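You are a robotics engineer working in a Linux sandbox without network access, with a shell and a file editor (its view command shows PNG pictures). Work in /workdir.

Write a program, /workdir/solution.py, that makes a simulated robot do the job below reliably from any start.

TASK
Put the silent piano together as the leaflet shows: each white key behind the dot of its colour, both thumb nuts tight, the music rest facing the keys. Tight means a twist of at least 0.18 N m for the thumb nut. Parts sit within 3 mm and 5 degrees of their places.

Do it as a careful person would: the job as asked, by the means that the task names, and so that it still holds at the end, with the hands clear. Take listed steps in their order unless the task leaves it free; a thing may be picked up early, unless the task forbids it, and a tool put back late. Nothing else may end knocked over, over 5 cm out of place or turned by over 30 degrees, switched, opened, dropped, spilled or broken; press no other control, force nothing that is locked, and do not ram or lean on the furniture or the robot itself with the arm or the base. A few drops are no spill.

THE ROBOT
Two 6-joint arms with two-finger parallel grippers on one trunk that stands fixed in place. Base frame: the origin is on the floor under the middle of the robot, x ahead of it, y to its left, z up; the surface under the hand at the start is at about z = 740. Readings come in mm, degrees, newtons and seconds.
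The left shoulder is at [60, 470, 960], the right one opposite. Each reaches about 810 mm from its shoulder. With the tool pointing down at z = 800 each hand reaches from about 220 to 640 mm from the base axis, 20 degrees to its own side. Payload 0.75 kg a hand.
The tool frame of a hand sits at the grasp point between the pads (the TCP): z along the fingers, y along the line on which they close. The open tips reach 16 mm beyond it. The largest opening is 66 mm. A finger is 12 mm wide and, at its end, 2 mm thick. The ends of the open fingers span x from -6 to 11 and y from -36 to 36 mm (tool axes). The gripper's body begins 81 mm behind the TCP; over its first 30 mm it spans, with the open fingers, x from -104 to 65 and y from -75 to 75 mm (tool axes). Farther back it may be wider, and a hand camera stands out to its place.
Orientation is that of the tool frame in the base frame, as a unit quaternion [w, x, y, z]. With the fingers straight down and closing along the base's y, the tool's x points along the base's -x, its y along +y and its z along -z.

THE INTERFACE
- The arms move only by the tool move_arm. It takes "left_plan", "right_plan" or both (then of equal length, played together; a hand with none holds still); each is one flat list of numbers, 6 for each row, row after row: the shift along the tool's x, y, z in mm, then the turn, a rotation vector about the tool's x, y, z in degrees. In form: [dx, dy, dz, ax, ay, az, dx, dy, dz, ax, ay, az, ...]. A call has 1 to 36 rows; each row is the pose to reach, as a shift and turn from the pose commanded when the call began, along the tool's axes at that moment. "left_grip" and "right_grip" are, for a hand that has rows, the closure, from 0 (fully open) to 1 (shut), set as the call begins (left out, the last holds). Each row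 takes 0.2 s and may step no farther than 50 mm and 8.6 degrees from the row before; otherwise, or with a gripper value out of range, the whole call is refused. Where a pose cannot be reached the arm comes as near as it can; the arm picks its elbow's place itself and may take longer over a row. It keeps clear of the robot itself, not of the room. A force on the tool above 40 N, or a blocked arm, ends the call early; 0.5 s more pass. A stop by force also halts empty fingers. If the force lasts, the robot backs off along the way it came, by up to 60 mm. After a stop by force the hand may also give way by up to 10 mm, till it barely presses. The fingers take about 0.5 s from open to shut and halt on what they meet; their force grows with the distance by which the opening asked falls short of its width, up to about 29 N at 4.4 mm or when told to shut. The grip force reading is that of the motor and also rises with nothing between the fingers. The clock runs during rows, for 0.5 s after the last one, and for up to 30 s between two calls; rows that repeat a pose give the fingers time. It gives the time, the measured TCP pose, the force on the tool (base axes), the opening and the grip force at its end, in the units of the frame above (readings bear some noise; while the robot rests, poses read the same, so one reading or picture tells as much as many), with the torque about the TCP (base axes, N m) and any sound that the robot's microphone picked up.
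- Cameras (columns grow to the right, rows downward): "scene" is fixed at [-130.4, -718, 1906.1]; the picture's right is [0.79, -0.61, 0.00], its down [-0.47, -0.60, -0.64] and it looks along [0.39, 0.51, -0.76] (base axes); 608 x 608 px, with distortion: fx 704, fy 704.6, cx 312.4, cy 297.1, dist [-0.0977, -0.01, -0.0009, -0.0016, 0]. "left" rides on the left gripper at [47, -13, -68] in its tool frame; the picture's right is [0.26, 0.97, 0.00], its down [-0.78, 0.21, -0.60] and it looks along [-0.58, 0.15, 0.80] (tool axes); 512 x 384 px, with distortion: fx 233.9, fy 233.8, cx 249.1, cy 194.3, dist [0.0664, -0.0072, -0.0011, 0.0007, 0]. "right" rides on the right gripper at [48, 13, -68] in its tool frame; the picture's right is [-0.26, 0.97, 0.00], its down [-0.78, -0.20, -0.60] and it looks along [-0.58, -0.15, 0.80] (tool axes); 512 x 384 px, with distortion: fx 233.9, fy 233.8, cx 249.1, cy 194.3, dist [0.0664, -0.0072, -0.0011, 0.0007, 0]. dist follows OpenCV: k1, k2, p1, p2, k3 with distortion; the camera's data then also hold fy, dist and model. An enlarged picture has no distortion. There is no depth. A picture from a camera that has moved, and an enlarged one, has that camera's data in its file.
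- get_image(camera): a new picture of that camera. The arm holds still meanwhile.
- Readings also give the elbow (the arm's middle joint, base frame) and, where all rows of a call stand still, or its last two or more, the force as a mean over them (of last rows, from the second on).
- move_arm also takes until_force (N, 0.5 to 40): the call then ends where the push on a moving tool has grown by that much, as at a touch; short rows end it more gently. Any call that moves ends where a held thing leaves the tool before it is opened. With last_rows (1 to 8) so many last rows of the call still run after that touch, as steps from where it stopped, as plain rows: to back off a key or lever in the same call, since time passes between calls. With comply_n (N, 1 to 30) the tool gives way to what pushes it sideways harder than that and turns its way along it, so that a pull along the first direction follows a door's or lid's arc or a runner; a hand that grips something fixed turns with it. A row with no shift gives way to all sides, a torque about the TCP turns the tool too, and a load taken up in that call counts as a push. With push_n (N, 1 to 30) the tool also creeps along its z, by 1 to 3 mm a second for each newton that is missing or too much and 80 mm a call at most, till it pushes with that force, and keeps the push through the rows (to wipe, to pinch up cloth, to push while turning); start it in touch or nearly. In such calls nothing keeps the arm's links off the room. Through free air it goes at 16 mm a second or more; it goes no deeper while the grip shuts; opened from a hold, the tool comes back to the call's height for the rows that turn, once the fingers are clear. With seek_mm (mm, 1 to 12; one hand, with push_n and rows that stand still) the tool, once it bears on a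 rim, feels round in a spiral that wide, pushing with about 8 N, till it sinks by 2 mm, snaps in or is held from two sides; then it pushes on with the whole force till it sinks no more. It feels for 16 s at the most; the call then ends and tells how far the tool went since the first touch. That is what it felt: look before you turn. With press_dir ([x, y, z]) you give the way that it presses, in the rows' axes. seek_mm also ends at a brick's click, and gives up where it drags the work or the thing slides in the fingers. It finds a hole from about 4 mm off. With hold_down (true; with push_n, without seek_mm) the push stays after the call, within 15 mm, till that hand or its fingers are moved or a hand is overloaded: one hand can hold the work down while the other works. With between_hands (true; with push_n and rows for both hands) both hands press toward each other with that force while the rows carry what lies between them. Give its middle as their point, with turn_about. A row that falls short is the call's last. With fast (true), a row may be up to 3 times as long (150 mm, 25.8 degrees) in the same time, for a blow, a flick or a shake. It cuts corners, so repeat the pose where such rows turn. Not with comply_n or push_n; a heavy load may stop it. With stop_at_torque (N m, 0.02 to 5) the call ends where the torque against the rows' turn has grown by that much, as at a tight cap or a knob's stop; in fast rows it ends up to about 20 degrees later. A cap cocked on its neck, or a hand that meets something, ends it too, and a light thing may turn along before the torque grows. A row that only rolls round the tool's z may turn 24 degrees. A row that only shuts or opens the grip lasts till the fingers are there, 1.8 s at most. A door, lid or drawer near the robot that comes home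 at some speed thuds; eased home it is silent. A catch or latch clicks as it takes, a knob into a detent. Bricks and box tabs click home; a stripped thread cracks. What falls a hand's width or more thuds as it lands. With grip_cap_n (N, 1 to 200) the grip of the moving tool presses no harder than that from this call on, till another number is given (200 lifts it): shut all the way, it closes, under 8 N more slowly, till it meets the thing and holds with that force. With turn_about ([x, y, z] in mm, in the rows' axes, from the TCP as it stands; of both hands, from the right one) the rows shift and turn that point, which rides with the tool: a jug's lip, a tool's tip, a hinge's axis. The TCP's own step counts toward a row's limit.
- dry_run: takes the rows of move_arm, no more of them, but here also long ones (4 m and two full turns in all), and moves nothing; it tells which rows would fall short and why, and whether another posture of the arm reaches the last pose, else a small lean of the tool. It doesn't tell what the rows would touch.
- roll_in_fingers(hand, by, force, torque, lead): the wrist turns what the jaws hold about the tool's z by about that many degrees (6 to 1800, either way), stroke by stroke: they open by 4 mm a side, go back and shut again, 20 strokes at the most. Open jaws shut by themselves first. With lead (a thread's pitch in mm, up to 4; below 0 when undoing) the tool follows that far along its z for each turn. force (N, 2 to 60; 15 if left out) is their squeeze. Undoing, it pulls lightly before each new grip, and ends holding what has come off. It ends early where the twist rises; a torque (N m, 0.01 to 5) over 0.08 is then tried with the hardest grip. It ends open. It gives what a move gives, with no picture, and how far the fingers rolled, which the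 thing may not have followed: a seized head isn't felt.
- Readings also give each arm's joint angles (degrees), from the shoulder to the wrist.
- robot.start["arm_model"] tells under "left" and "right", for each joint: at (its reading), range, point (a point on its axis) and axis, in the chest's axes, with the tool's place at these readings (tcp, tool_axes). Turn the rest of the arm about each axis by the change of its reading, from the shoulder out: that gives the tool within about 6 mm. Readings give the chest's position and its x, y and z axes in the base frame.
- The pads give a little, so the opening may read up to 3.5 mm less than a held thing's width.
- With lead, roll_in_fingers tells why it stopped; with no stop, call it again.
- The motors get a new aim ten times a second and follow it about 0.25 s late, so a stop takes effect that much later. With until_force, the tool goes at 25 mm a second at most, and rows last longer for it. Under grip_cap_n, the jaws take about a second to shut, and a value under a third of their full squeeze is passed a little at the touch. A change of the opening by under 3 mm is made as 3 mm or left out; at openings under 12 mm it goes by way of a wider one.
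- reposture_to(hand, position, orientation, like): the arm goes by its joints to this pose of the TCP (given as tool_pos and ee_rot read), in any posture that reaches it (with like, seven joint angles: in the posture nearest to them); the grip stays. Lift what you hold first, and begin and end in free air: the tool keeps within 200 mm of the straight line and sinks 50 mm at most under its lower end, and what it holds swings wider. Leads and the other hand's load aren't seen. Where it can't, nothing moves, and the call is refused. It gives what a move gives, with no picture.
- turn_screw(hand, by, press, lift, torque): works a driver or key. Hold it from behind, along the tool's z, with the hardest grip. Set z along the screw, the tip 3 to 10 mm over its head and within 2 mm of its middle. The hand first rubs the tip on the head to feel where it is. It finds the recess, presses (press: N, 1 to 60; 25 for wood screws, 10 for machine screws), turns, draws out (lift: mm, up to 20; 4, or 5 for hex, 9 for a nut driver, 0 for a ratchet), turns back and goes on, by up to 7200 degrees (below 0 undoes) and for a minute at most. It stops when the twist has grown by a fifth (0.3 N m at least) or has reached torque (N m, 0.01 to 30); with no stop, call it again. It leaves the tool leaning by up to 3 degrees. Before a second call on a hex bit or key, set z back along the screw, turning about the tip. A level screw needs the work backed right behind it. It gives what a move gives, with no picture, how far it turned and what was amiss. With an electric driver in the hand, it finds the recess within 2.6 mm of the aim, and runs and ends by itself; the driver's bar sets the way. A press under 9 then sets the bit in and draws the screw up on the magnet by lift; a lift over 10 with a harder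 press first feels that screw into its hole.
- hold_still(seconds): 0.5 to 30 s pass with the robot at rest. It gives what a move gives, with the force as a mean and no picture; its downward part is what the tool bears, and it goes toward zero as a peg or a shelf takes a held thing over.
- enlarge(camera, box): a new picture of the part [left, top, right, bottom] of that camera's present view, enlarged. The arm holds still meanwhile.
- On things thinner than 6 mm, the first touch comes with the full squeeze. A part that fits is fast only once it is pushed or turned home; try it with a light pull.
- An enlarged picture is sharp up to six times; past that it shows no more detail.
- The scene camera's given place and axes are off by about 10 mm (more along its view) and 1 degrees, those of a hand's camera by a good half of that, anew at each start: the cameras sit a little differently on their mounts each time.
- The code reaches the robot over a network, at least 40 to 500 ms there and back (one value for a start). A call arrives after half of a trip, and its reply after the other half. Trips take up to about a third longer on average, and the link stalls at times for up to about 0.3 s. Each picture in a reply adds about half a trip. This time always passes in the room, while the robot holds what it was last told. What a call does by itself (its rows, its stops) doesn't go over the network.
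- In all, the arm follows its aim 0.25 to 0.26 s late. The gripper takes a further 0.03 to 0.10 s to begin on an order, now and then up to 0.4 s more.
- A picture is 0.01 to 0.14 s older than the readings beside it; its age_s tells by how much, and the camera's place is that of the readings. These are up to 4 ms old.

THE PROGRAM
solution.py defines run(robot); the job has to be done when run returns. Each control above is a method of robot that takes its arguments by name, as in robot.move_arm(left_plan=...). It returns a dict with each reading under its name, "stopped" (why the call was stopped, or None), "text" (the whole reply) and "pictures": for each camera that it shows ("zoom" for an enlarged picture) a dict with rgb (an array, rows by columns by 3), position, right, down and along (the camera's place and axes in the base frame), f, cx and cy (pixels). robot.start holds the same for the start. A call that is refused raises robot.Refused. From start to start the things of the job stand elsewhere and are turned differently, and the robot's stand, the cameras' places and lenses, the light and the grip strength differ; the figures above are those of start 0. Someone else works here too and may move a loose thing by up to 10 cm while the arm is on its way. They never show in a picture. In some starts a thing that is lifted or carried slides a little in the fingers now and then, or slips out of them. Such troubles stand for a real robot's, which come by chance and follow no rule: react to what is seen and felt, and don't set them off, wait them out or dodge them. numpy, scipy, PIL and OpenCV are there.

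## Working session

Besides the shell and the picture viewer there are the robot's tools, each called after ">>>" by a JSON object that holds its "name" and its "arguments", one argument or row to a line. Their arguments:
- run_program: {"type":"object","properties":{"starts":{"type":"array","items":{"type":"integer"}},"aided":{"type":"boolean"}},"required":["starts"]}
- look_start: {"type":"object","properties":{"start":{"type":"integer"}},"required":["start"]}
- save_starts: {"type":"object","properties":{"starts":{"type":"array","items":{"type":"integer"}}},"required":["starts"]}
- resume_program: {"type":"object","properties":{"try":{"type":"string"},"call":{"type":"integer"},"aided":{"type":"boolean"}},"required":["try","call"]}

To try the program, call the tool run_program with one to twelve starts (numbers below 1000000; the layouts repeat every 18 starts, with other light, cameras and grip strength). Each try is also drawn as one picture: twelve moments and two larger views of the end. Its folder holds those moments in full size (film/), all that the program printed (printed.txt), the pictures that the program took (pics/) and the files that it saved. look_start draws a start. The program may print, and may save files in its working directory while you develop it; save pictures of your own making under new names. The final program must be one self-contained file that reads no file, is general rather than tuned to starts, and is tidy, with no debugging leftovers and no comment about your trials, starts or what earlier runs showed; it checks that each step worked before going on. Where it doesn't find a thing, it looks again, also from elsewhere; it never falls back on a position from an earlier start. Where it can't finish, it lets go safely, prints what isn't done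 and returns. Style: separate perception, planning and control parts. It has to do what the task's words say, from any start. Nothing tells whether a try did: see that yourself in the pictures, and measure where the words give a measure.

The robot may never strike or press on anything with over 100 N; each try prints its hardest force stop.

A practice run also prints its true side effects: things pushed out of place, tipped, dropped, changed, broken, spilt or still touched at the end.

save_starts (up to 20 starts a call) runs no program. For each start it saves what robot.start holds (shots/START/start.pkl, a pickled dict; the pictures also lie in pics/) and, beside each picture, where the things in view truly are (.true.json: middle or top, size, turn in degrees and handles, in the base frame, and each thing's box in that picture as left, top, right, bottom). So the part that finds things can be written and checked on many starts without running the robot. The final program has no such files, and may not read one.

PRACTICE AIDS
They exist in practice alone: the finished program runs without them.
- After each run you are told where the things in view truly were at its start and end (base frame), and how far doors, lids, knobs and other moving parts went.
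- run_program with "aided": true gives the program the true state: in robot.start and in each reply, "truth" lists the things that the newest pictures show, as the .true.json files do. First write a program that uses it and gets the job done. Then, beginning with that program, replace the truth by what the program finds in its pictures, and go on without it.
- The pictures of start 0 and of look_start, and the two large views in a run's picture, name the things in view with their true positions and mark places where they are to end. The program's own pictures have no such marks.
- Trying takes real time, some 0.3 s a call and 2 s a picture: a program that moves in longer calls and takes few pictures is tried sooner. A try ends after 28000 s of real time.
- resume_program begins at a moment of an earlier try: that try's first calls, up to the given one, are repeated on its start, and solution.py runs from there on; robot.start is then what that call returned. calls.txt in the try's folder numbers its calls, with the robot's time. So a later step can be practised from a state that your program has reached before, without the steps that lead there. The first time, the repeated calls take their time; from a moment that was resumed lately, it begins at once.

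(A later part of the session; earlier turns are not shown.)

```bash
cd /workdir && cat src/i_job.py
```

```text
# ======================================================================
# Control: turning a thumb nut
# ======================================================================

class Screwing:
    """Turns a nut down its stud, stroke by stroke. The hand swings about the stud, so it may lean to reach it."""

    TWIST, TIGHT, PLENTY = 0.28, 0.25, 0.33
    PITCH, THREAD_START, STUD_END = 1.0, 6.5, 8.0
    HOP = 7.0

    def __init__(self, scene, arm, nut, seat):
        self.scene, self.arm, self.nut, self.seat = scene, arm, nut, seat
        self.hold = turn("z", yaw_of(arm.tool() @ inverse(nut.grasp.hold))) @ nut.grasp.hold
        self.home = apply(scene.bed.pose @ seat.pose, (0, 0, 0))
        low, high = stroke_range(arm.chain, Relief(scene), pose(self.home), self.hold)
        self.stroke = np.clip((high - low) // 30 * 30, 30, 300)
        self.end = min(low + (high - low - self.stroke) / 2, max(low, -LEAST_STROKE))
        self.height, self.correction, self.pull = self.THREAD_START, np.zeros(3), np.zeros(3)
        self.idle_torques = None

    def grip_point(self):
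        return (self.arm.tool() @ inverse(self.hold))[:3, 3]

    def angle(self):
        return self.end - 30 + (yaw_of(self.arm.tool() @ inverse(self.hold)) - self.end + 30) % 360

    def tool_at(self, point, angle):
        return pose(point) @ turn("z", angle) @ self.hold

    def swing(self, centre, by, move, fast, **options):
        """Swing the hand about the upright through `centre`; it shifts by `move` early on."""
        start = pose(-centre) @ self.arm.goal()
        fractions = np.linspace(0, 1, int(abs(by) / (24 if fast else 8)) + 2)[1:]
        self.arm.sweep([pose(centre + move * min(3 * f, 1)) @ turn("z", f * by) @ start for f in fractions], fast=fast, **options)

    def centre(self):
        return (self.arm.goal() @ inverse(self.hold))[:3, 3]

    def twist(self, centre, by, move=np.zeros(3), fast=False):
        """Turn the nut clockwise; tells whether its twist stopped the hand."""
        try:
            self.swing(centre, by, move + UP * self.PITCH * by / 360, fast, stop_at_torque=self.TWIST)
        except Stopped:
            return True
        return False

    def held_at(self):
        """Where the nut in the fingers is seen to be, from its seat, in the base's axes."""
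        picture = self.arm.picture()
        self.scene.measure_hold(picture, self.nut)
        self.scene.follow_bed(picture)
        return (self.nut.pose - self.scene.bed.pose @ self.seat.pose)[:3, 3]

    def comes_off(self):
        """Try with a light pull whether the nut is still free of the thread; if it isn't, the hand goes back down."""
        down = self.arm.goal()
        self.arm.rise(14.0, 3.0)
        if self.held_at()[2] > self.STUD_END + 3.5:
            return True
        self.arm.slide(down, 3.0)
        return False

    def start(self):
        """Set the held nut, which hovers over the stud, on the thread and give it a first stroke."""
        arm, nut = self.arm, self.nut
        height = self.seat.offsets(self.scene.bed.pose, arm.tool() @ nut.in_hand)[0, 2]
        nut.holder, nut.stud = None, self.seat
        arm.slide(raised(arm.goal(), self.THREAD_START - 2.5 - height), 2.0)
        for rubs in range(3):
            at = self.held_at()
            if at[2] + max(np.hypot(*at[:2]) - 1.0, 0) < self.STUD_END - 0.7 + 0.4 * rubs:
                break
            if rubs < 2:
                arm.rub(shift(*np.clip(-at[:2], -3, 3)) @ arm.goal())
            elif self.comes_off():
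                nut.holder, nut.stud = arm.hand, None
                raise Trouble("the thumb nut didn't go on its stud")
        self.twist((arm.goal() @ nut.in_hand)[:3, 3], self.end)

    def sight(self):
        """Correct the nut's height on the stud by a picture; tells whether that showed it."""
        height = self.scene.height_on_stud(self.arm.picture(), self.nut, self.height)
        if height is not None:
            self.height = max((self.height + height) / 2, 0.0)
        return height is not None

    def nut_point(self):
        return apply(self.scene.bed.pose @ self.seat.pose, self.height * UP)

    def hover(self):
        """The posture from which the work can be taken up again."""
        return self.arm.chain.joints(self.tool_at(self.nut_point() + HOVER * UP, self.end + self.stroke))

    def regrip(self):
        """Swing back with open fingers and bring them around the nut anew, learning how far the arm lands off."""
        arm, start = self.arm, self.end + self.stroke
        arm.grip(NUT_CLEAR)
        if start - self.angle() > 5:
            self.swing(self.grip_point(), start - self.angle(), self.HOP * UP, fast=self.nut.grasp.tilt == 0)
        for height, allowed in ((self.HOP, 2.0), (20.0, 2.5), (20.0, 3.5)):
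            point = self.nut_point()
            arm.ease(self.tool_at(point + self.correction, start), height)
            miss = self.grip_point() - point
            self.correction = np.clip(self.correction - 0.5 * miss, -4, 4) if miss[2] < arm.BLOCKED else self.correction / 2
            self.sight()
            if np.abs(self.grip_point() - self.nut_point()).max() < allowed:
                return
        raise Trouble("the fingers didn't get around the thumb nut")

    def squeeze(self):
        self.arm.grip(0.0)
        if abs(self.arm.opening - NUT_SIZE + 1) > 2.5:
            raise Trouble("the fingers didn't close on the thumb nut")

    def turn_on(self):
        """One stroke, steered so that it doesn't drag the bed. Tells whether the nut's twist stopped it."""
        self.regrip()
        self.squeeze()
        before, angle = self.grip_point(), self.angle()
        far_to_go = self.nut.grasp.tilt == 0 and self.height > 1.5 + self.PITCH * self.stroke / 360
        stopped = self.twist(self.centre(), -self.stroke, self.pull, far_to_go)
        dragged, lead = self.grip_point() - before, self.PITCH * (angle - self.angle()) / 360
        if not stopped:
            homeward = np.clip((self.home - self.nut_point()) * (0.2, 0.2, 0), -1, 1)
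            self.pull = np.clip(self.pull + 0.5 * (homeward - lead * UP - dragged), -3, 3)
            self.scene.bed.pose = shift(*dragged[:2] / 2) @ self.scene.bed.pose
        self.height = max(self.height - lead, 0.0)
        return stopped

    def feel(self):
        """Yields the torque about the upright after each of a few small steps."""
        centre = self.centre()
        for _ in range(int(min(self.stroke, 42) // 6)):
            with suppress(Stopped):
                self.swing(centre, -6, np.zeros(3), fast=False)
            yield self.arm.moment[2]

    def twist_taken(self):
        """The twist that the nut takes: what small steps need with it, beyond what they need with open fingers."""
        if self.idle_torques is None:
            self.regrip()
            self.idle_torques = list(self.feel())
        self.regrip()
        self.squeeze()
        most = 0.0
        for torque, idle in zip(self.feel(), self.idle_torques):
            most = max(most, torque - idle)
            if most > self.PLENTY:
                break
        return most

    def tighten(self):
        """Go on until the nut is down and takes the wanted twist, or has had the fingers slip round it for two turns."""
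        unchecked = slipped = 0
        for _ in range(int(4200 / self.stroke)):
            stopped = self.turn_on()
            unchecked += self.stroke * (self.height < 0.8)
            if self.height < 1.5 and (stopped or unchecked >= 240):
                slipped += max(unchecked, 120) * (self.height < 0.5)
                if self.twist_taken() > self.TIGHT or slipped > 900:
                    return
                unchecked = 0
        raise Trouble("the thumb nut doesn't get tight")


# ======================================================================
# Control: handling the parts
# ======================================================================

class Job(Rig):
    """Fits the parts one after the other, checking each move by sight."""

    CAPTURE = {"white": 1.1, "black": 1.0, "rail": 1.2, "nut": 0.8, "rest": 1.1}
    SEATED = 2.5
    MOST_BED_MOVES = 7

    def __init__(self, robot):
        super().__init__(robot)
        self.screwing = self.home = None
        self.bed_moves = Counter()

    def survey(self):
        super().survey()
        self.home = level(self.scene.bed.pose)

    def close_on(self, arm, part, grasp):
        """Bring the open fingers beside a part and shut them on it."""
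        tool, outward, correction = grasp.tool(part.pose), part.pose[:3, :3] @ grasp.outward, np.zeros(3)
        for height, allowed in ((25.0, 2.2), (14.0, 2.8), (14.0, 4.5)):
            arm.ease(pose(correction) @ tool, height, outward)
            miss = (arm.tool() - tool)[:3, 3]
            if np.linalg.norm(miss) < allowed and abs(miss @ outward) < 3.3:
                break
            correction -= np.clip(0.4 * miss, -1.5, 1.5)
        else:
            raise Trouble(f"the fingers didn't get beside the {part.name}")
        arm.grip(0.0)
        if not -4.5 < arm.opening - grasp.width < 2.5:
            if arm.opening < 1.0 and part.loose():
                part.lose()
            arm.grip(grasp.opening)
            raise Trouble(f"the fingers didn't close on the {part.name}")
        across_pads = to_vector(inverse(arm.tool()) @ tool) * (1, 0, 1, 0, 1, 0)
        part.holder, part.grasp, part.in_hand, part.misses = arm.hand, grasp, from_vector(across_pads) @ inverse(grasp.hold), 0
        part.failures[arm.hand, grasp] -= 1

    def fetch(self, pick):
        """Take a part from where it lies and see how it sits in the fingers."""
        scene, part, grasp, arm = self.scene, pick.part, pick.grasp, self.arms[pick.hand]
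        planned = part.pose
        part.failures[arm.hand, grasp] += 1
        self.travel(arm, arm.chain.joints(grasp.tool(planned, HOVER)), grasp.opening)
        scene.confirm(arm.picture(), part)
        if max(gap(planned, part.pose)) > 6:
            part.failures[arm.hand, grasp] -= 0.8
            raise Trouble(f"the {part.name} has moved")
        part.last_pose = part.pose
        self.close_on(arm, part, grasp)
        arm.rise(16.0 if part.flat() else HOVER)
        scene.measure_hold(arm.picture(), part)

    def hand_over(self, part):
        """Pass a part that is held by a side or its bottom to the other hand, a step toward turning it upright."""
        scene, giver, held = self.scene, self.arms[part.holder], part.grasp
        plan = Planner(scene).exchange(part, Hold(giver.hand, held, inverse(part.in_hand), 0.0))
        if plan.pose is None or part.misses >= TRIES_PER_HOLD:
            part.misses += 1
            return self.set_down(part, part.last_pose)
        taker, grasp = self.arms[plan.hand], plan.grasp
        part.misses += 1
        part.failures[taker.hand, grasp] += 1
        self.travel(giver, giver.chain.joints(plan.pose @ inverse(part.in_hand)))
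        scene.measure_hold(giver.picture(), part)
        way_out = pose(STANDOFF * part.pose[:3, :3] @ held.outward) @ giver.goal()
        self.go(taker, taker.chain.joints(grasp.tool(part.pose, STANDOFF)), grasp.opening + 14)
        try:
            taker.slide(grasp.tool(part.pose, HOVER + 10))
            scene.sight_offered(taker.picture(), part)
            self.close_on(taker, part, grasp)
        except Trouble:
            taker.grip(grasp.opening + 14)
            taker.slide(grasp.tool(part.pose, STANDOFF))
            raise
        giver.grip(held.opening + 10)
        giver.slide(way_out)
        self.park(giver)
        scene.measure_hold(taker.picture(), part)

    def let_go(self, arm, part):
        part.pose, part.holder = arm.tool() @ part.in_hand, None
        arm.grip(part.grasp.release)
        arm.rise(HOVER)

    def set_down(self, part, spot):
        arm = self.arms[part.holder]
        part.failures[arm.hand, part.grasp] += part.misses
        part.relays += 1
        self.travel(arm, arm.chain.joints(raised(spot, 14.0) @ inverse(part.in_hand)))
        arm.slide(raised(spot, -1.0) @ inverse(part.in_hand), 4.0)
        self.let_go(arm, part)
        part.pose = level(part.pose) if stands_flat(spot) else part.pose
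        self.scene.confirm(arm.picture(), part)

    def sight_on_bed(self, arm, part):
        picture = arm.picture()
        self.scene.measure_hold(picture, part)
        self.scene.follow_bed(picture)

    def align(self, arm, part, seat):
        """Bring a part's holes just above their pins."""
        bed, tolerance, correction = self.scene.bed, self.CAPTURE[part.kind], np.zeros(3)

        def miss():
            offsets = seat.offsets(bed.pose, arm.tool() @ part.in_hand)
            return max(np.linalg.norm(offsets[:, :2], axis=1).max(), np.abs(offsets[:, 2] - seat.depth - 4).max() / 3)

        for attempt in range(3):
            for again in range(4):
                tool = raised(seat.nearest(bed.pose, arm.tool() @ part.in_hand), seat.depth + 4) @ inverse(part.in_hand)
                arm.ease(pose(correction) @ tool, 20.0 if part.kind == "black" else 12.0)
                if miss() < tolerance * (1 + 0.1 * again):
                    break
                correction += 0.25 * np.clip((tool - arm.tool())[:3, 3], -2, 2)
            self.sight_on_bed(arm, part)
            if miss() < tolerance * (1.3 + 0.3 * attempt):
                return
        raise Trouble(f"the {part.name} doesn't come over its pins")

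    def lower(self, arm, part, delivery):
        """Take a part down over its pins. If it lands on them, rub it about lightly until the holes find them."""
        scene, seat = self.scene, delivery.seat
        bottom = raised(arm.goal(), delivery.lift - seat.depth - 4)
        for rubs in range(3):
            arm.slide(bottom, 3.5)
            scene.measure_hold(arm.picture(), part)
            offsets = seat.offsets(scene.bed.pose, part.pose)
            aside = np.abs(offsets[:, :2]).max()
            if offsets[:, 2].max() + np.ptp(offsets[:, 2]) < seat.depth - 3.5 and aside < 5:
                return
            if aside > 3.5 or rubs == 2:
                raise Trouble(f"the {part.name} didn't go over its pins")
            goal = seat.nearest(scene.bed.pose, part.pose)
            bottom = pose(-0.5 * goal[:3, :2] @ offsets[:, :2].mean(0)) @ raised(goal, delivery.lift) @ inverse(part.in_hand)
            arm.slide(raised(bottom, seat.depth - 6 - delivery.lift), 3.5)
            arm.rub(arm.goal())

    def insert(self, part, delivery):
        """Lower the held part over its pins and leave it there."""
        scene, seat, arm = self.scene, delivery.seat, self.arms[part.holder]
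        part.misses += 1
        self.travel(arm, arm.chain.joints(raised(delivery.pose, seat.depth + 18) @ inverse(part.in_hand)))
        self.sight_on_bed(arm, part)
        self.align(arm, part, seat)
        if part.kind == "nut":
            self.screwing = Screwing(scene, arm, part, seat)
            self.screwing.start()
            return self.finish_nut()
        self.lower(arm, part, delivery)
        self.let_go(arm, part)
        self.settle(arm, part, seat)

    def height_in_seat(self, arm, part, seat):
        """How high a part stands on its pins, seen from where the hand is or else from farther off."""
        height = self.scene.above_seat(arm.picture(), part, seat)
        for picture in self.views_of(part.shape, part.pose, 2) if height is None else ():
            height = self.scene.above_seat(picture, part, seat)
            if height is not None:
                break
        if height is None or height > seat.depth - 3:
            raise Trouble(f"the {part.name} isn't on its pins")
        return height

    def settle(self, arm, part, seat):
        """See that a part has sunk to its seat, and press it home with shut fingers if it hasn't."""
        for presses in range(3):
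            height = self.height_in_seat(arm, part, seat)
            if height < self.SEATED + presses:
                return self.scene.join(part, seat)
            tool = seat.nearest(self.scene.bed.pose, part.pose) @ part.touch(part.grasp)
            self.travel(arm, arm.chain.joints(raised(tool, height + 18)))
            arm.grip(0.0)
            arm.ease(tool, height + 8)
            arm.rise(25.0, **arm.closure(part.grasp.opening))
        raise Trouble(f"the {part.name} doesn't sink to its seat")

    def finish_nut(self):
        arm, nut = self.screwing.arm, self.screwing.nut
        self.screwing.tighten()
        arm.grip(NUT_CLEAR)
        arm.rise(HOVER)
        self.scene.join(nut, nut.stud)

    def resume_nut(self):
        """Go back to a nut that was left on its stud, if it is still there."""
        scene, screwing, nut = self.scene, self.screwing, self.screwing.nut
        self.travel(screwing.arm, screwing.hover(), NUT_CLEAR)
        if not screwing.sight() and screwing.height > screwing.THREAD_START - 1:
            nut.stud = None
            nut.lose()
            raise Trouble("the thumb nut has come off its stud")
        self.finish_nut()

    def drag(self, part):
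        """Pull a part out of a tight place with the shut fingertips on its top."""
        hand, tool, move = Planner(self.scene).drag(part)
        arm = self.arms[hand]
        part.relays += 1
        self.travel(arm, arm.chain.joints(raised(tool, 20.0)))
        arm.grip(0.0)
        arm.ease(raised(tool, -3.0), 15.0)
        arm.slide(pose(move) @ arm.goal(), 5.0)
        arm.rise(HOVER)
        part.pose = pose(move) @ part.pose
        part.lose()
        self.search(most=6)

    def tow(self, arm, goal):
        """Slide the gripped bed toward a goal, in legs that are short until it follows. Tells whether it got there."""
        bed = self.scene.bed
        hold, opening, stride = inverse(level(bed.pose)) @ arm.tool(), arm.opening, 12.0
        for _ in range(24):
            start = bed.pose = level(arm.tool() @ inverse(hold))
            way, twist = (goal - start)[:3, 3], np.clip(wrap(yaw_of(goal) - yaw_of(start)), -2, 2)
            if np.linalg.norm(way) < 7:
                return True
            if abs(arm.opening - opening) > 2.5 or gap(arm.tool(), arm.chain.tool(arm.q + arm.give))[0] > 60:
                break
            grip = (start @ hold)[:3, 3]
            arm.haul(pose(grip + min(stride, np.linalg.norm(way)) * unit(way) + UP) @ turn("z", twist) @ pose(-grip) @ start @ hold)
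            stride = np.clip(3 * np.linalg.norm(arm.tool()[:2, 3] - grip[:2]) - 8, 12, 60)
        return False

    def slide_bed(self, slide):
        """Take hold of the seated rail and slide the bed over the table with it."""
        scene, arm, grasp = self.scene, self.arms[slide.hand], slide.grasp
        bed, rail = scene.bed, scene.rail
        rail.failures[arm.hand, grasp] += 2
        self.travel(arm, arm.chain.joints(grasp.tool(bed.pose @ rail.seat.pose, HOVER)), grasp.opening)
        scene.follow_bed(arm.picture())
        rail.pose = bed.pose @ rail.seat.pose
        self.close_on(arm, rail, grasp)
        rail.holder, in_hand = None, inverse(arm.tool()) @ bed.pose
        try:
            rail.failures[arm.hand, grasp] -= self.tow(arm, slide.goal)
        finally:
            arm.relax()
            bed.pose, bed.misses = level(arm.tool() @ in_hand), 0
            arm.grip(grasp.opening)
            arm.rise(HOVER)
        scene.follow_bed(arm.picture())

    def bed_move(self, parts):
        """What is to be done first about the bed's place: it comes near for the nuts, and goes back before the rest."""
        kind = parts[0].kind
        if kind not in ("nut", "rest") or self.bed_moves[kind] >= self.MOST_BED_MOVES:
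            return None
        planner = SlidePlanner(self.scene)
        plan = planner.toward_hands(parts) if kind == "nut" else planner.homeward(self.home)
        self.bed_moves[kind] += plan is not None
        return plan

    def check_on_pins(self, part, seat, way):
        """Look from close by at a part that has dropped onto its pins, and see it home."""
        arm, part.grasp = self.arms[way.hand], way.grasp
        part.misses += TRIES_PER_HOLD
        self.travel(arm, arm.chain.joints(way.grasp.tool(part.pose, HOVER)), way.grasp.release)
        self.settle(arm, part, seat)

    def take_up(self, parts):
        """With empty hands: see to a fallen part or a half-turned nut, else fetch the next part."""
        scene, planner = self.scene, Planner(self.scene)
        strays = [part for part in scene.parts if part.loose() and not part.flat()]
        for stray in strays:
            seat = stray in parts and stray.kind != "nut" and stray.misses <= TRIES_PER_HOLD and scene.pinned_seat(stray)
            if seat and (way := planner.inspection(stray)).cost < np.inf:
                return self.check_on_pins(stray, seat, way)
            pick = planner.rescue(stray)
            if pick.hand:
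                return self.fetch(pick)
        ready = [part for part in parts if part.loose() and part.flat()]
        on_bed = [stray for stray in strays if scene.bed.covers(apply(stray.pose, stray.shape.points)).any()]
        if any(part.stud for part in parts):
            return self.resume_nut()
        if on_bed or not ready:
            return self.drag((on_bed or [stray for stray in strays if stray in parts])[0])
        plan = self.bed_move(ready) or planner.next_pick(ready)
        if isinstance(plan, Slide):
            return self.slide_bed(plan)
        self.fetch(plan)
        if plan.spot is not None:
            self.set_down(plan.part, plan.spot)

    def deliver(self, part, due):
        """Get rid of the held part: to the other hand, to the table or, if that is `due`, to its seat."""
        if part.grasp.quarter_turns:
            return self.hand_over(part)
        delivery = Planner(self.scene).delivery(part, due)
        if delivery.seat is None:
            self.set_down(part, delivery.pose)
        else:
            self.insert(part, delivery)

    def step(self, parts):
        """One move toward seating one of the parts."""
        scene = self.scene
        for wanted in ([scene.bed], parts):
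            if all(part.pose is None for part in wanted):
                self.search()
            if all(part.pose is None for part in wanted):
                raise Trouble(f"the {wanted[0].name} is not to be seen")
        if scene.held() is None:
            self.take_up(parts)
        while scene.held() is not None:
            self.deliver(scene.held(), scene.held() in parts)

    def recover(self):
        """Get clear of the work after a setback, and look for what it has made go missing."""
        scene, part = self.scene, self.scene.held()
        if part is not None:
            arm = self.arms[part.holder]
            arm.grip(0.0)
            if abs(arm.opening - part.grasp.width + 1) > 3.5:
                part.pose = arm.tool() @ part.in_hand
                part.lose()
        elif self.screwing and self.screwing.nut.stud:
            self.screwing.arm.grip(NUT_CLEAR)
        relief = Relief(scene)
        for arm in self.arms.values():
            if relief.room(arm.tool(), hand_points(round(arm.opening))[0]) < HOVER:
                arm.rise(30.0)
        if scene.held() is None:
            self.search(most=6)

    def unseated(self, kind):
        return [part for part in self.scene.parts if part.kind == kind and part.seat is None]

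    def fit_all(self, kind):
        """Seat all parts of a kind, retrying after setbacks."""
        setbacks = 0
        for _ in range(20 + 6 * len(self.unseated(kind))):
            try:
                self.step(self.unseated(kind))
                setbacks = 0
            except Trouble:
                setbacks += 1
                if setbacks > 8:
                    raise
                with suppress(Trouble):
                    self.recover()
            if not self.unseated(kind):
                return
        raise Trouble(f"the {self.unseated(kind)[0].name} doesn't get to its place")

    def withdraw(self):
        """Put down whatever is still held and take the hands clear."""
        with suppress(Trouble):
            self.recover()
        for _ in range(3):
            if self.scene.held() is not None:
                with suppress(Trouble):
                    self.scene.bed.pose = self.scene.bed.last_pose if self.scene.bed.pose is None else self.scene.bed.pose
                    self.deliver(self.scene.held(), due=False)
        for arm in sorted(self.arms.values(), key=lambda arm: abs(arm.tool()[1, 3])):
            with suppress(Trouble):
                self.park(arm)


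def run(robot):
    job = Job(robot)
    try:
        job.survey()
        for kind in STEPS:
            job.fit_all(kind)
    except (Trouble, robot.Refused) as trouble:
        left = Counter(part.name for kind in STEPS for part in job.unseated(kind))
        print(f"Stopped: {trouble}. Not fitted: {', '.join(f'{count} x {name}' for name, count in left.items())}.")
    else:
        print("The piano is put together.")
    job.withdraw()
```

```bash
cd /workdir && cat src/f_moves.py
```

```text
# ======================================================================
# Planning: which hand takes which part how, and where it puts it
# ======================================================================

Hold = namedtuple("Hold", "hand grasp hold cost")
Pick = namedtuple("Pick", "part hand grasp cost spot")
Delivery = namedtuple("Delivery", "pose seat lift")
Exchange = namedtuple("Exchange", "pose hand grasp cost")
Slide = namedtuple("Slide", "goal hand grasp cost")
HOVER = 36.0
STANDOFF = 110.0
LEAST_STROKE = 60
NUT_CLEAR = NUT_SIZE + 20
RELAY_COST = 1.5
TRIES_PER_HOLD = 3


def strain(chain, tools, margin=3.0):
    """How hard tool poses, and those just above them, are to reach: 0 at ease, infinite out of reach."""
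    q = chain.joints(np.stack([tools, raised(tools, HOVER)]))
    stretch = np.maximum(52 - q[..., 2], 0) / 20
    cramp = np.maximum(14 - np.minimum(q - chain.LOW, chain.HIGH - q)[..., [0, 1, 3, 4, 5]], 0) / 12
    cost = stretch ** 2 + (cramp ** 2).sum(-1)
    return np.where((chain.slack(q) > margin) & (q[..., 2] > 19 + 2 * margin), cost, np.inf).max(0)


def stroke_range(chain, relief, axis, hold):
    """How far (degrees) a hand that holds a nut can swing about its upright `axis`, clockwise and back."""
    limits = []
    for sign in (-1, 1):
        angles = sign * np.arange(0.0, 330.0, 5.0)
        tools = np.stack([axis @ turn("z", angle) @ hold for angle in angles])
        q, room = chain.joints(raised(tools, 8)), relief.room(tools, hand_points(round(NUT_CLEAR))[1])
        good = (chain.slack(q) > 2) & (q[:, 2] > min(26, q[0, 2] - 4)) & (room > min(6, room[0] - 1))
        good[1:] &= np.abs(np.diff(q, axis=0)).max(1) < 20
        limits.append(angles[max(np.argmin(np.r_[good, False]) - 1, 0)])
    return limits


class Planner:
    """Chooses grasps and places for the scene as it stands."""

    SPOTS = np.stack([shift(x, y, TABLE_Z) @ turn("z", yaw) for x, y, yaw
                      in grid(np.arange(225.0, 620, 26), np.arange(-420.0, 421, 28), np.arange(0.0, 360, 30))])
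    BESIDE_BED = np.stack([turn("z", side) @ shift(x, y) @ turn("z", yaw) for side, x, y, yaw
                           in grid((0, 180), np.arange(-160.0, 161, 20), np.arange(156.0, 200, 5), (0, 90, 180, 270))])

    MEETINGS = np.stack([shift(x, y, TABLE_Z + z) @ turn("z", yaw) @ turn("x", roll) for x, y, z, yaw, roll
                         in grid((290, 340, 390, 440), (-110, 0, 110), (100, 140, 180), (-20, 0, 20, 160, 180, 200), range(0, 360, 15))])

    def __init__(self, scene):
        self.scene, self.chains, self.relief = scene, scene.chains, Relief(scene)
        self.known_takers = {}

    def seating(self, part, hand, grasp, hold, margin=3.0):
        """The best way to seat a part that is held so, and its cost."""
        options = [(np.inf, None)]
        for seat in self.scene.open_seats(part) if grasp.exact else ():
            goals = seat.poses(self.scene.bed.pose)
            tools = raised(goals, min(seat.depth, 12)) @ hold
            costs = strain(self.chains[hand], tools, margin) + grasp.cost
            lifts = np.maximum(2.0 - self.relief.hand_room(goals @ hold, grasp.release), 0.0)
            costs[lifts > max(seat.depth - 5 - margin, 4 - margin)] = np.inf
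            if part.kind == "nut":
                steps = LEAST_STROKE // 15
                costs = np.max([np.roll(costs, step) for step in range(steps + 1)], axis=0)
                roll = self.chains[hand].joints(tools)[:, 5]
                costs = costs + np.nan_to_num(roll + 170) / 600 + 2.5 * bool(grasp.tilt)
                costs[~(np.roll(roll, steps) > roll)] = np.inf
            best = costs.argmin()
            options.append((costs[best], Delivery(goals[best], seat, lifts[best])))
        return min(options, key=lambda option: option[0])

    def takers(self, part):
        """The hands and grasps that can seat a part, with their costs."""
        if (part.kind, part.note) not in self.known_takers:
            costs, takers = {}, []
            for hand, grasp in product(HANDS, [grasp for grasp in part.grasps if grasp.exact]):
                key = (hand, grasp.tilt if part.kind == "nut" else grasp)
                if key not in costs:
                    costs[key] = self.seating(part, hand, grasp, grasp.hold)[0]
                takers.append(Hold(hand, grasp, grasp.hold, costs[key]))
            self.known_takers[part.kind, part.note] = [taker for taker in takers if taker.cost < np.inf]
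        return self.known_takers[part.kind, part.note]

    def givers(self, part, without=()):
        """The hands and grasps that can lift a part from where it lies, with their costs."""
        relief = Relief(self.scene, without=[part, *without])
        facing = {grasp: part.pose[2, :3] @ grasp.outward for grasp in part.grasps if not (grasp.rescue and part.flat())}
        grasps = [grasp for grasp in facing if facing[grasp] > 0.6 and relief.hand_room(grasp.tool(part.pose), grasp.opening) > 1]
        givers = (Hold(hand, grasp, grasp.hold, strain(self.chains[hand], grasp.tool(part.pose)) + 0.3 * grasp.cost
                       + 4 * (1 - facing[grasp]) + part.failures[hand, grasp]) for hand, grasp in product(HANDS, grasps))
        return [giver for giver in givers if giver.cost < np.inf]

    def direct(self, part):
        """The best way to take a part straight to its seat."""
        seating = {(taker.hand, taker.grasp): taker.cost for taker in self.takers(part)}
        picks = [Pick(part, hand, grasp, cost + seating.get((hand, grasp), np.inf), None)
                 for hand, grasp, _, cost in self.givers(part)]
        return min(picks, key=lambda pick: pick.cost, default=Pick(part, None, None, np.inf, None))

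    def free_spots(self, part, relief):
        """Where on the table a part could lie, and what each place costs."""
        base = underside(part.shape)
        base = np.c_[base, np.ones(len(base))][base[:, 2] < 1]
        spots = self.SPOTS[::12] if part.kind == "nut" else np.concatenate([self.SPOTS, level(self.scene.bed.pose) @ self.BESIDE_BED])
        spots = spots[self.scene.table.from_edge(spots @ np.r_[part.shape.middle, 1]) > 20]
        spots = spots[self.scene.table.from_edge(base @ np.swapaxes(spots, 1, 2)).min(1) > 6]
        spots = spots[relief.room(spots, base[:, :3]) > -1]
        middles = (spots @ np.r_[part.shape.middle, 1])[:, :3]
        tight = relief.room(spots, base[:, :3] + 8 * np.sign(base[:, :3] - part.shape.middle) * (1, 1, 0)) < -1
        return spots, np.linalg.norm(middles - part.pose[:3, 3], axis=1) / 600 + 15 / self.scene.table.from_edge(middles) + 0.5 * tight

    def relay(self, part, givers, without=(), reserved=(), takers=None):
        """The best spot on the table for one of the `givers` to leave a part for a hand that can seat it."""
        relief, takers = Relief(self.scene, [part, *without], reserved), takers or self.takers(part)
        spots, costs = self.free_spots(part, relief)
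        best = Pick(part, None, None, np.inf, None)
        if not (givers and takers and len(spots)):
            return best
        give, take = (np.array([strain(self.chains[way.hand], spots @ way.hold) + way.cost for way in ways])
                      for ways in (givers, takers))

        def cheapest(ways, prices, spot, margin):
            free = (k for k in np.argsort(prices)[:np.isfinite(prices).sum()]
                    if relief.hand_room(spot @ ways[k].hold, ways[k].grasp.opening + margin) > 1)
            return next(((ways[k], prices[k]) for k in free), (None, np.inf))

        bounds = costs + give.min(0) + take.min(0)
        for index in np.argsort(bounds):
            if bounds[index] >= best.cost - 0.1:
                break
            giver, price = cheapest(givers, give[:, index], spots[index], 0)
            cost = costs[index] + price + cheapest(takers, take[:, index], spots[index], 6)[1]
            if cost < best.cost:
                best = Pick(part, giver.hand, giver.grasp, cost, spots[index])
        return best

    def uncover(self, part):
        """The move that clears away a neighbour which keeps every hand from a part."""
        others = [other for other in self.scene.parts if other.kind in STEPS and other.loose() and other is not part]
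        for other in sorted(others, key=lambda other: gap(other.pose, part.pose)[0])[:4]:
            if self.givers(part, [other]):
                pick = self.relay(other, self.givers(other), reserved=[(part.shape.padded(90, 90), part.pose)])
                if pick.spot is not None:
                    return pick
        raise Trouble(f"no hand can get at the {part.name}")

    def make_room(self, part):
        """The move that clears away what keeps a part from being taken or passed on."""
        if not self.givers(part):
            return self.uncover(part)
        for kinds in (("nut",), ("nut", "rail"), STEPS):
            movable = [other for other in self.scene.parts if other.kind in kinds and other.loose() and other is not part]
            wish = self.relay(part, self.givers(part), movable)
            if wish.spot is not None:
                room = part.shape.padded(22, 10)
                outline = apply(wish.spot, underside(room))
                for other in sorted(movable, key=lambda other: -other.covers(outline, 10).sum())[:2]:
                    pick = self.relay(other, self.givers(other), reserved=[(room, wish.spot)])
                    if pick.spot is not None and other.covers(outline, 10).any():
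                        return pick
        raise Trouble(f"no hand can get the {part.name} to its place")

    def next_pick(self, parts):
        """The part to fetch next, if need be only to pass it on by way of the table."""
        parts = sorted(parts, key=lambda part: abs(part.pose[1, 3]))
        best = min(map(self.direct, parts), key=lambda pick: pick.cost)
        for part in parts:
            toll = RELAY_COST * (1 + part.relays)
            if best.cost > min((taker.cost for taker in self.takers(part)), default=np.inf) + toll:
                pick = self.relay(part, self.givers(part))
                if pick.cost + toll < best.cost:
                    return pick
        return best if best.cost < np.inf else self.make_room(parts[0])

    def rescue(self, part):
        """The best way to take up a part that has fallen over or onto something."""
        best = Pick(part, None, None, np.inf, None)
        for giver in sorted(self.givers(part), key=lambda giver: giver.cost + giver.grasp.quarter_turns)[:12]:
            cost = giver.cost + (self.exchange(part, giver).cost if giver.grasp.quarter_turns else 0.5 * giver.grasp.exact)
            if cost < best.cost:
                best = Pick(part, giver.hand, giver.grasp, cost, None)
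        return best

    def inspection(self, part):
        """The hand and the grasp that come most easily over a part that is on its pins."""
        ways = [Hold(hand, grasp, grasp.hold, strain(self.chains[hand], grasp.tool(part.pose)) + grasp.cost)
                for hand, grasp in product(HANDS, part.grasps) if grasp.exact and self.relief.hand_room(grasp.tool(part.pose, 14), 0) > 0]
        return min(ways, key=lambda way: way.cost, default=Hold(None, None, None, np.inf))

    def drag(self, part):
        """How a fingertip can drag a part that no grasp reaches: the hand, its pose on the part, and the shift."""
        relief, outline = Relief(self.scene, without=[part]), underside(part.shape)
        moves = np.stack([apply(turn("z", heading), (30, 0, 0)) for heading in range(0, 360, 30)])
        places = apply(part.pose, outline) + moves[:, None]
        crowding = np.minimum(relief.wide[relief.cells(places)], 30).mean(1) + 30 * (self.scene.table.from_edge(places).min(1) < 10)
        move = moves[np.argsort(crowding)[part.relays % 3]]
        tools = {grasp: part.pose @ part.touch(grasp) for grasp in part.grasps if part.pose[2, :3] @ grasp.outward > 0.6}
        costs = {(hand, grasp): strain(self.chains[hand], np.stack([tool, pose(move) @ tool])).max() + abs(grasp.tilt) / 30
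                 + part.failures[hand, grasp] for hand, (grasp, tool) in product(HANDS, tools.items())
                 if relief.hand_room(np.stack([tool, pose(move) @ tool]), 0).min() > -2}
        if min(costs.values(), default=np.inf) == np.inf:
            raise Trouble(f"no hand can get at the {part.name}")
        hand, grasp = min(costs, key=costs.get)
        part.failures[hand, grasp] += 1
        return hand, tools[grasp], move

    def exchange(self, part, giver):
        """Where and how the other hand can take a part over, from a face that is nearer to its top."""
        hand, best = HANDS[1 - HANDS.index(giver.hand)], Exchange(None, None, None, np.inf)
        poses = self.MEETINGS @ part.lies[0].pose
        costs = (poses[:, 2, 3] - TABLE_Z) / 200

        def effort(hand, grasp, hold):
            chain, tools = self.chains[hand], poses @ hold
            drawn_back = poses @ pose(STANDOFF * grasp.outward) @ hold
            outboard = np.sign(chain.shoulder[1]) * (poses[:, 1, :3] @ grasp.outward)
            able = (outboard > 0.4) & (chain.slack(chain.joints(drawn_back)) > 3)
            able[able] = self.relief.room(tools[able], hand_bulk()) > 20
            return np.where(able, strain(chain, tools), np.inf)

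        costs = costs + effort(giver.hand, giver.grasp, giver.hold)
        costs[self.relief.room(poses, underside(part.shape)) < 30] = np.inf
        poses, costs = poses[costs < np.inf], costs[costs < np.inf]
        prices = {grasp: grasp.cost + 3 * grasp.quarter_turns + part.failures[hand, grasp] for grasp in part.grasps
                  if grasp.quarter_turns < giver.grasp.quarter_turns and (grasp.rescue or part.kind == "rest")}
        for grasp in sorted(prices, key=prices.get) if len(poses) else ():
            if prices[grasp] + costs.min() < best.cost and hands_apart(giver.hold, grasp.hold):
                totals = costs + prices[grasp] + effort(hand, grasp, grasp.hold)
                if totals.min() < best.cost:
                    best = Exchange(poses[totals.argmin()], hand, grasp, totals.min())
        return best

    def delivery(self, part, due):
        """Where the held part goes: to its seat if that is `due` and the hand can get it there, else to the table."""
        hold = Hold(part.holder, part.grasp, inverse(part.in_hand), 0.0)
        cost, delivery = self.seating(part, *hold[:3], margin=0.0)
        if due and cost < np.inf and part.misses < TRIES_PER_HOLD:
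            return delivery
        spot = self.relay(part, [hold]).spot
        if spot is None and not stands_flat(part.last_pose):
            spot = self.relay(part, [hold], takers=[hold]).spot
        return Delivery(part.last_pose if spot is None else spot, None, 0.0)


class SlidePlanner(Planner):
    """Plans how the bed is slid over the table by its rail: within easy reach for the nuts, and back again."""

    MOVES = np.array([move for move in grid(np.arange(-180.0, 1, 15), np.arange(-330.0, 331, 15), [0]) if np.linalg.norm(move) > 25])
    CENTRE = np.array([0.0, 10.0])
    EASY_ELBOW, AT_HOME = 62.0, 22.0

    def __init__(self, scene):
        super().__init__(scene)
        self.start, self.rail = level(scene.bed.pose), scene.rail
        self.loose = [part for part in scene.parts if part.loose() and part is not scene.bed]
        self.fixed = Relief(scene, without=[scene.bed, *self.loose])

    def in_the_way(self, goal):
        """The loose parts that the bed would meet; None if it would meet anything else or leave the table."""
        rim = underside(self.scene.bed.shape.padded(8, 8))
        points = np.concatenate([apply(T, rim[rim[:, 2] < 1]) for T in stations(self.start, goal, 15)])
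        points = points[~self.scene.bed.covers(points, 10)]
        if (self.fixed.near[self.fixed.cells(points)] > 1).any() or (self.scene.table.from_edge(points) < -20).any():
            return None
        return [part for part in self.loose if part.covers(points, 8).any()]

    def handle(self, goal):
        """The hold on the rail that is within reach all the way and twists the bed the least."""
        push = unit((inverse(self.start) @ goal)[:2, 3])
        slides = [Slide(goal, None, None, np.inf)]
        for hand, grasp in product(HANDS, [grasp for grasp in self.rail.grasps if grasp.exact]):
            hold = self.rail.seat.pose @ grasp.hold
            tools, lever = np.stack([self.start, goal]) @ hold, apply(hold @ PAD, (0, 0, 0))[:2] - self.CENTRE
            cost = strain(self.chains[hand], tools).max() + abs(grasp.tilt - 10) / 50 + self.rail.failures[hand, grasp] \
                + abs(lever[0] * push[1] - lever[1] * push[0]) / 40 + (lever[0] / 90) ** 2 - lever @ push / 400
            if cost < slides[-1].cost and np.ptp(self.chains[hand].joints(tools), axis=0).max() < 90 \
                    and min(self.relief.hand_room(tools[0], grasp.opening), self.fixed.hand_room(tools[1], grasp.opening)) > 1:
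                slides.append(Slide(goal, hand, grasp, cost))
        return slides[-1]

    def clear_way(self, part, goal):
        """How a loose part can be laid aside, out of the bed's way and near the hand that the bed goes to."""
        hand = min(HANDS, key=lambda hand: np.linalg.norm(self.chains[hand].shoulder - goal[:3, 3]))
        upright = [Hold(hand, grasp, grasp.hold, 0.0) for grasp in part.grasps if grasp.tilt == 0]
        reserved = [(self.scene.bed.shape.padded(24, 24), T) for T in stations(self.start, goal, 40)]
        return self.relay(part, self.givers(part), reserved=reserved, takers=upright if part.kind == "nut" else None)

    def best(self, goals, costs, worst):
        """The slide to the cheapest goal or, before that, the pick that clears its way; None if none costs under `worst`."""
        best, costs = None, costs + np.linalg.norm(goals[:, :3, 3] - self.start[:3, 3], axis=1) / 120
        for index in np.argsort(costs)[:60]:
            blockers = self.in_the_way(goals[index]) if costs[index] < worst - 0.2 else None
            cost = np.inf if blockers is None else costs[index] + sum(0.7 + 0.5 * part.relays for part in blockers)
            slide = self.handle(goals[index]) if cost < worst - 0.2 else None
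            if slide and cost + slide.cost / 2 < worst - 0.2:
                plan = self.clear_way(blockers[0], slide.goal) if blockers else slide
                best, worst = (plan, cost + slide.cost / 2) if plan.hand else (best, worst)
        return best

    def toward_hands(self, nuts):
        """What brings the open studs near enough for an upright hand; None if one of them is that near."""
        goals = pose(np.vstack([np.zeros(3), self.MOVES])) @ self.start
        tools = np.stack([goals @ seat.pose @ nuts[0].grasps[0].hold for seat in self.scene.open_seats(nuts[0])])
        givers, costs = [self.givers(nut) for nut in nuts], []
        for hand in HANDS:
            fetching = [min([RELAY_COST] + [way.cost + way.grasp.cost for way in ways if way.hand == hand]) for ways in givers]
            stretch = (np.maximum(self.EASY_ELBOW - np.nan_to_num(self.chains[hand].joints(tools)[..., 2]), 0) / 7) ** 2
            if stretch[:, 0].min() + min(fetching) < 1.5 or not any(givers):
                return None
            costs.append(np.minimum(stretch, 9.0).sum(0) + sum(fetching))
        costs = np.min(costs, axis=0)
        usable = [index for index in np.nonzero(costs < costs[0] - 0.4)[0] if self.in_the_way(goals[index]) is not None]
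        return self.best(goals[usable], costs[usable], costs[0] + 1.5)

    def homeward(self, home):
        """What brings the bed back to where it stood, or just short of that; None if it is there."""
        if gap(self.start, home)[0] < 1.7 * self.AT_HOME:
            return None
        offsets = grid((-self.AT_HOME, -self.AT_HOME / 2), (-self.AT_HOME / 2, 0, self.AT_HOME / 2), [0])
        return self.best(pose(offsets) @ home, np.abs(offsets[:, 1]) / 50, np.inf)
```

```bash
cd /workdir && cat src/g_arm.py src/h_job.py
```

```text
# ======================================================================
# Control: the arms
# ======================================================================

class Arm:
    """One arm, steered joint by joint so that its sag and friction are made up for."""

    WIDEST, BLOCKED = 66.0, 4.5
    WHOLE_PICTURE = [0.0, 0.0, 512.0, 384.0]
    LEAST_STEP = np.array([0.05, 0.06, 0.08, 0.15, 0.15, 0.15])
    RUN_UP = np.array([0.6, 0.0, 0.0, 0.8, 0.0, 1.0])

    def __init__(self, robot, hand):
        self.robot, self.hand = robot, hand
        start = robot.start
        shoulder = np.array(start["chest position"]) + start["arm_model"][hand]["point"][1]
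        self.side = np.sign(shoulder[1])
        self.signs = np.array([-self.side, 1, 1, -self.side, 1, -self.side])
        self.nominal = Chain(shoulder)
        self.read(start)
        lens = start["pictures"][hand]
        camera = pose(lens["position"], orthonormal(np.array([lens["right"], lens["down"], lens["along"]]).T))
        self.chain = Chain(shoulder, inverse(self.nominal.tool(self.q)) @ camera)
        self.aim, self.wanted, self.since, self.direction = None, self.q, self.q, np.zeros(6)
        self.learned, self.give, self.table_colours = np.zeros((2, 6)), np.zeros(6), []

    def read(self, reply):
        """Take the joint angles from a reply, sharpened by the finer reading of the tool's pose."""
        w, x, y, z = reply[f"{self.hand}_ee_rot"]
        tool = pose(reply[f"{self.hand}_tool_pos"], Rotation.from_quat([x, y, z, w]).as_matrix())
        q = self.signs * np.delete(reply[f"{self.hand}_joint angles"], 2)
        weights = 1 / np.array([0.12, 0.12, 0.12, 0.06, 0.06, 0.06])
        slopes = np.vstack([self.nominal.jacobian(q, tool) * weights[:, None], np.eye(6) / 0.035])
        misses = np.r_[to_vector(inverse(self.nominal.tool(q)) @ tool) * weights, np.zeros(6)]
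        self.q = q + np.linalg.lstsq(slopes, misses, rcond=None)[0]
        self.opening = float(reply[f"{self.hand}_grip_width"])
        self.moment = np.array(reply[f"{self.hand}_moment"], float)

    def tool(self):
        return self.chain.tool(self.q)

    def picture(self):
        """An undistorted picture, taken anew if the arm had not yet come to rest."""
        data = self.robot.enlarge(camera=self.hand, box=self.WHOLE_PICTURE)["pictures"]["zoom"]
        if np.linalg.norm(apply(self.nominal.tool(self.q), self.chain.mount[:3, 3]) - data["position"]) > 3:
            self.read(self.robot.hold_still(seconds=0.5))
            data = self.robot.enlarge(camera=self.hand, box=self.WHOLE_PICTURE)["pictures"]["zoom"]
        colour = table_colour(data["rgb"])
        if colour is not None and len(self.table_colours) < 8:
            self.table_colours.append(colour)
        gain = COLOURS[TABLE] / np.median(self.table_colours or [COLOURS[TABLE]], axis=0)
        picture = Picture(data, self.hand, self.q, self.opening, gain)
        picture.place(self.chain, 4)
        return picture

    def anchor(self):
        """Command the pose that the arm stands in, so that later rows count from a known pose."""
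        aim = self.nominal.tool(self.q - self.lag(self.q, np.zeros(6)))
        x, y, z, w = Rotation.from_matrix(aim[:3, :3]).as_quat()
        self.read(self.robot.reposture_to(hand=self.hand, position=aim[:3, 3].tolist(), orientation=[w, x, y, z],
                                          like=np.insert(self.signs * self.q, 2, 0).tolist()))
        self.aim, self.wanted, self.since, self.direction = aim, self.q, self.q, np.zeros(6)

    def lag(self, q, direction):
        """How far each joint stands beyond its command after moving that way (0: at rest)."""
        torque = self.nominal.gravity(q)
        sag = 0.2 * np.array([0, 1, 0, 0, 0, 0]) + torque * (0, 0.125, 0.17, 1.3, 1.3, 0)
        friction = np.array([0.12, 0.15, 0.35, 0.15, 0.22, 0.25]) + np.abs(torque) * (0, 0.085, 0, 0, 0, 0)
        learned = ((1 + direction) * self.learned[0] + (1 - direction) * self.learned[1]) / 2
        return sag - direction * friction + learned - self.give

    def play(self, aims, **options):
        """Send commanded poses as rows, in as many calls as they need."""
        rows, most_turn = [], 25.0 if options.get("fast") else 8.3
        for aim in aims:
            last = rows[-1] if rows else self.aim
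            distance, angle = gap(last, aim)
            count = int(max(distance / 48, angle / most_turn)) + 1
            rows += [between(last, aim, k / count) for k in range(1, count + 1)]
        while rows:
            count = 1
            while count < min(len(rows), 36) and gap(self.aim, rows[count])[1] < 178 - most_turn:
                count += 1
            plan = [float(value) for row in rows[:count] for value in to_vector(inverse(self.aim) @ row)]
            reply = self.robot.move_arm(**{f"{self.hand}_plan": plan}, **options)
            self.read(reply)
            self.aim, rows = rows[count - 1], rows[count:]
            if reply["stopped"]:
                self.aim = None
                raise Stopped(f"the {self.hand} arm was {reply['stopped']}")
            if "out of reach" in reply["text"]:
                self.aim = None
                if rows:
                    raise Trouble(f"the {self.hand} arm fell short")

    def in_reach(self, postures):
        if np.isnan(postures).any():
            raise Trouble(f"the {self.hand} arm can't reach that far")
        return postures

    def aims(self, postures):
        """What to command so that the joints pass through these postures."""
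        aims = []
        for q in postures:
            moved = np.abs(q - self.since) > self.LEAST_STEP
            self.direction = np.where(moved, np.sign(q - self.since), self.direction)
            self.since, self.wanted = np.where(moved, q, self.since), q
            aims.append(self.nominal.tool(q - self.lag(q, self.direction)))
        return aims

    def paced(self, way, pace):
        """Postures along a way at up to `pace` mm a row, closer together toward its end."""
        tools = [self.nominal.tool(q) for q in self.in_reach(way)]
        lengths = [max(distance, 4.5 * angle * pace / 30, 1e-6) for distance, angle in map(gap, tools, tools[1:])]
        marks = np.r_[0, np.cumsum(lengths)]
        stations, stride = [marks[-1]], min(pace, 2.0)
        while stations[0] > 1.3 * stride:
            stations.insert(0, stations[0] - stride)
            stride = min(pace, 2.2 * stride)
        return np.stack([np.interp(stations, marks, angles) for angles in way.T], axis=1)

    def follow(self, way, pace=30.0, **options):
        if self.aim is None:
            self.anchor()
        self.play(self.aims(self.paced(np.vstack([self.wanted, way]), pace)), **options)

    def goal(self):
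        """The pose that the tool was last sent to."""
        return self.chain.tool(self.q if self.aim is None else self.wanted)

    def slide(self, T, pace=12.0, **options):
        """Move the tool straight to a pose."""
        self.follow(straight(self.chain, self.goal(), T), pace, **options)

    def rise(self, height, pace=12.0, **options):
        self.slide(self.chain.hoisted(self.goal(), height), pace, **options)

    def sweep(self, tools, **options):
        """Move the tool through poses, one a row."""
        if self.aim is None:
            self.anchor()
        self.play(self.aims(self.in_reach(self.chain.joints(np.stack(tools)))), **options)

    def ease(self, T, height=12.0, up=UP):
        """Come down to a pose with every joint sliding one way, which makes its friction repeatable."""
        if self.aim is None:
            self.anchor()
        top, goal, below = (self.chain.joints(pose(z * up) @ T) for z in (height, 0, -height))
        onward = np.where(below >= goal, 1, -1)
        start = top - onward * np.maximum(self.RUN_UP - onward * (goal - top), 0) * (self.RUN_UP > 0)
        postures = np.vstack([self.paced(np.stack([self.wanted, start]), 12.0), self.paced(np.stack([start, goal]), 3.5)])
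        self.play(self.aims(postures))
        if (self.tool() - T)[:3, 3] @ up < self.BLOCKED:
            miss = np.clip(self.q - goal, -0.6, 0.6) * np.array([self.direction > 0, self.direction < 0])
            self.learned = np.clip(self.learned + 0.3 * miss, -0.9, 0.9)

    def haul(self, T):
        """Move toward a pose against a heavy load. What the joints give under it is added to the commands that follow."""
        self.slide(T, 8.0)
        self.give = self.give + (self.wanted - self.q) * (1, 1, 1, 1, 1, 0)
        self.wanted = self.since = self.q

    def relax(self):
        """Stop pulling at a load, and stay where the tool has got to."""
        self.give = np.zeros(6)
        self.anchor()

    def rub(self, centre, radius=2.0):
        """Take the tool once round a small level circle about a pose."""
        self.sweep([shift(radius * np.cos(a), radius * np.sin(a)) @ centre for a in np.linspace(0, 2 * np.pi, 11)] + [centre])

    def closure(self, opening):
        return {f"{self.hand}_grip": float(np.clip(1 - opening / self.WIDEST, 0, 1))}

    def grip(self, opening, **options):
        if self.aim is None:
            self.anchor()
        self.play([self.aim], **self.closure(opening), **options)


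# ======================================================================
# Control: moving about and looking over the table
# ======================================================================

class Rig:
    """Both arms and the scene they work in."""

    CELLS = grid(np.arange(220.0, 821, 30), np.arange(-720.0, 721, 30), [TABLE_Z])

    def __init__(self, robot):
        self.arms = {hand: Arm(robot, hand) for hand in HANDS}
        self.scene = Scene({hand: arm.chain for hand, arm in self.arms.items()})
        self.views = {hand: Views(arm.chain, arm.side) for hand, arm in self.arms.items()}
        self.lenses, self.survey_pictures = {}, []
        self.sought = self.unseen = self.used = None

    def travel(self, arm, goal, opening=None):
        """Go to a posture by a free way, with the other arm out of the way."""
        for other in self.arms.values():
            if other is not arm:
                self.park(other)
        self.go(arm, goal, opening)

    def go(self, arm, goal, opening=None):
        load = self.scene.held()
        load = load if load and load.holder == arm.hand else None
        way = route(arm.chain, Relief(self.scene), arm.q, arm.in_reach(goal), max(arm.opening, opening or 0), load)
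        if way is None:
            raise Trouble(f"no free way for the {arm.hand} arm")
        arm.follow(way, 22.0 if load else 36.0, **(arm.closure(opening) if opening else {}))
        if load:
            load.pose = arm.tool() @ load.in_hand

    def park(self, arm):
        place = np.array([300.0, arm.side * 470.0, 960.0])
        if np.linalg.norm(arm.tool()[:3, 3] - place) > 60:
            goal = arm.chain.joints(pointing(place, 180))
            self.go(arm, np.r_[goal[:5], np.clip(arm.q[5], -150, 150)])

    def look_from(self, arm, posture):
        self.travel(arm, posture, Arm.WIDEST)
        picture = self.lenses[arm.hand] = arm.picture()
        if self.scene.table is None:
            self.scene.study(picture)
            self.survey_pictures.append(picture.table_only())
        else:
            self.scene.review(picture)
        return picture

    def best_view(self, points, interest, used):
        """The free arm and the unused posture that would show the most of interest."""
        held = self.scene.held()
        worth = {hand: views.worth(self.lenses[hand], points, interest, self.arms[hand].q) * ~used[hand]
                 for hand, views in self.views.items() if not (held and held.holder == hand)}
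        hand = max(worth, key=lambda hand: worth[hand].max())
        best = worth[hand].argmax()
        used[hand] |= self.views[hand].travel(self.views[hand].postures[best]) < 25
        return self.arms[hand], self.views[hand].postures[best]

    def no_views(self):
        return {hand: np.zeros(len(views.postures), bool) for hand, views in self.views.items()}

    def views_of(self, shape, T, count):
        """Pictures of a shape at T from one place after another."""
        points, used = apply(T, underside(shape)), self.no_views()
        for _ in range(count):
            arm, posture = self.best_view(points, np.ones(len(points)), used)
            self.travel(arm, posture, Arm.WIDEST)
            yield arm.picture()

    def survey(self):
        """Calibrate both arms on the bed, then look around until every part is found."""
        scene = self.scene
        for arm in self.arms.values():
            arm.grip(Arm.WIDEST)
            self.lenses[arm.hand] = arm.picture()
        interest = np.exp(-((self.CELLS[:, 0] - 450) / 220) ** 2 - (self.CELLS[:, 1] / 200) ** 2)
        for arm in self.arms.values():
            views = self.views[arm.hand]
            used = np.zeros(len(views.postures), bool)
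            for _ in range(12):
                sightings = sum(hand == arm.hand and landmark == scene.bed.landmark
                                for hand, _, landmark, *_ in scene.calibration.sightings)
                if scene.bed.pose is None:
                    sight = views.sight(self.lenses[arm.hand], self.CELLS, 520)
                    best = (sight @ interest).argmax()
                    interest[sight[best]] *= 0.5
                elif sightings < 2 or scene.calibration.doubt(arm.hand) > 0.6:
                    best = self.telling_view(arm, used, sightings)
                else:
                    break
                used[best] = True
                self.look_from(arm, views.postures[best])
        if scene.bed.pose is None:
            raise Trouble("the key bed is not to be seen")
        self.search(least=4, most=26)
        scene.table = TableMap(self.survey_pictures, scene)

    def telling_view(self, arm, used, sightings):
        """The view of the bed that would tell the most about an arm's errors."""
        scene, views, bed = self.scene, self.views[arm.hand], self.scene.bed
        shown = views.sight(self.lenses[arm.hand], apply(bed.pose, bed.template.points), 460).mean(1) * ~used
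        choices = np.nonzero(shown >= min(0.55, 0.9 * shown.max()) if sightings else shown == shown.max())[0]
        noise = 2 * scene.calibration.MODEL_ERROR
        gains = [np.linalg.slogdet(noise + scene.calibration.spread(arm.hand, q, bed.pose, bed.landmark))[1]
                 for q in views.postures[choices]]
        return choices[np.argmax(gains + 2 * shown[choices] - views.travel(arm.q)[choices] / 300)]

    def search(self, least=0, most=16):
        """Look at the table from new places, the likeliest first, until no part is missing."""
        scene = self.scene
        if set(scene.missing()) != self.sought:
            self.unseen, self.used = np.ones(len(self.CELLS)), self.no_views()
        for count in range(most):
            if count >= least and not scene.missing():
                break
            points = scene.next_hint() if count < 3 or count % 2 else None
            if points is None:
                points, interest = self.CELLS, self.unseen * scene.likelihood(self.CELLS)
            else:
                interest = np.ones(len(points))
            self.unseen *= scene.still_open(self.look_from(*self.best_view(points, interest, self.used)), self.CELLS)
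        self.sought = set(scene.missing())
```

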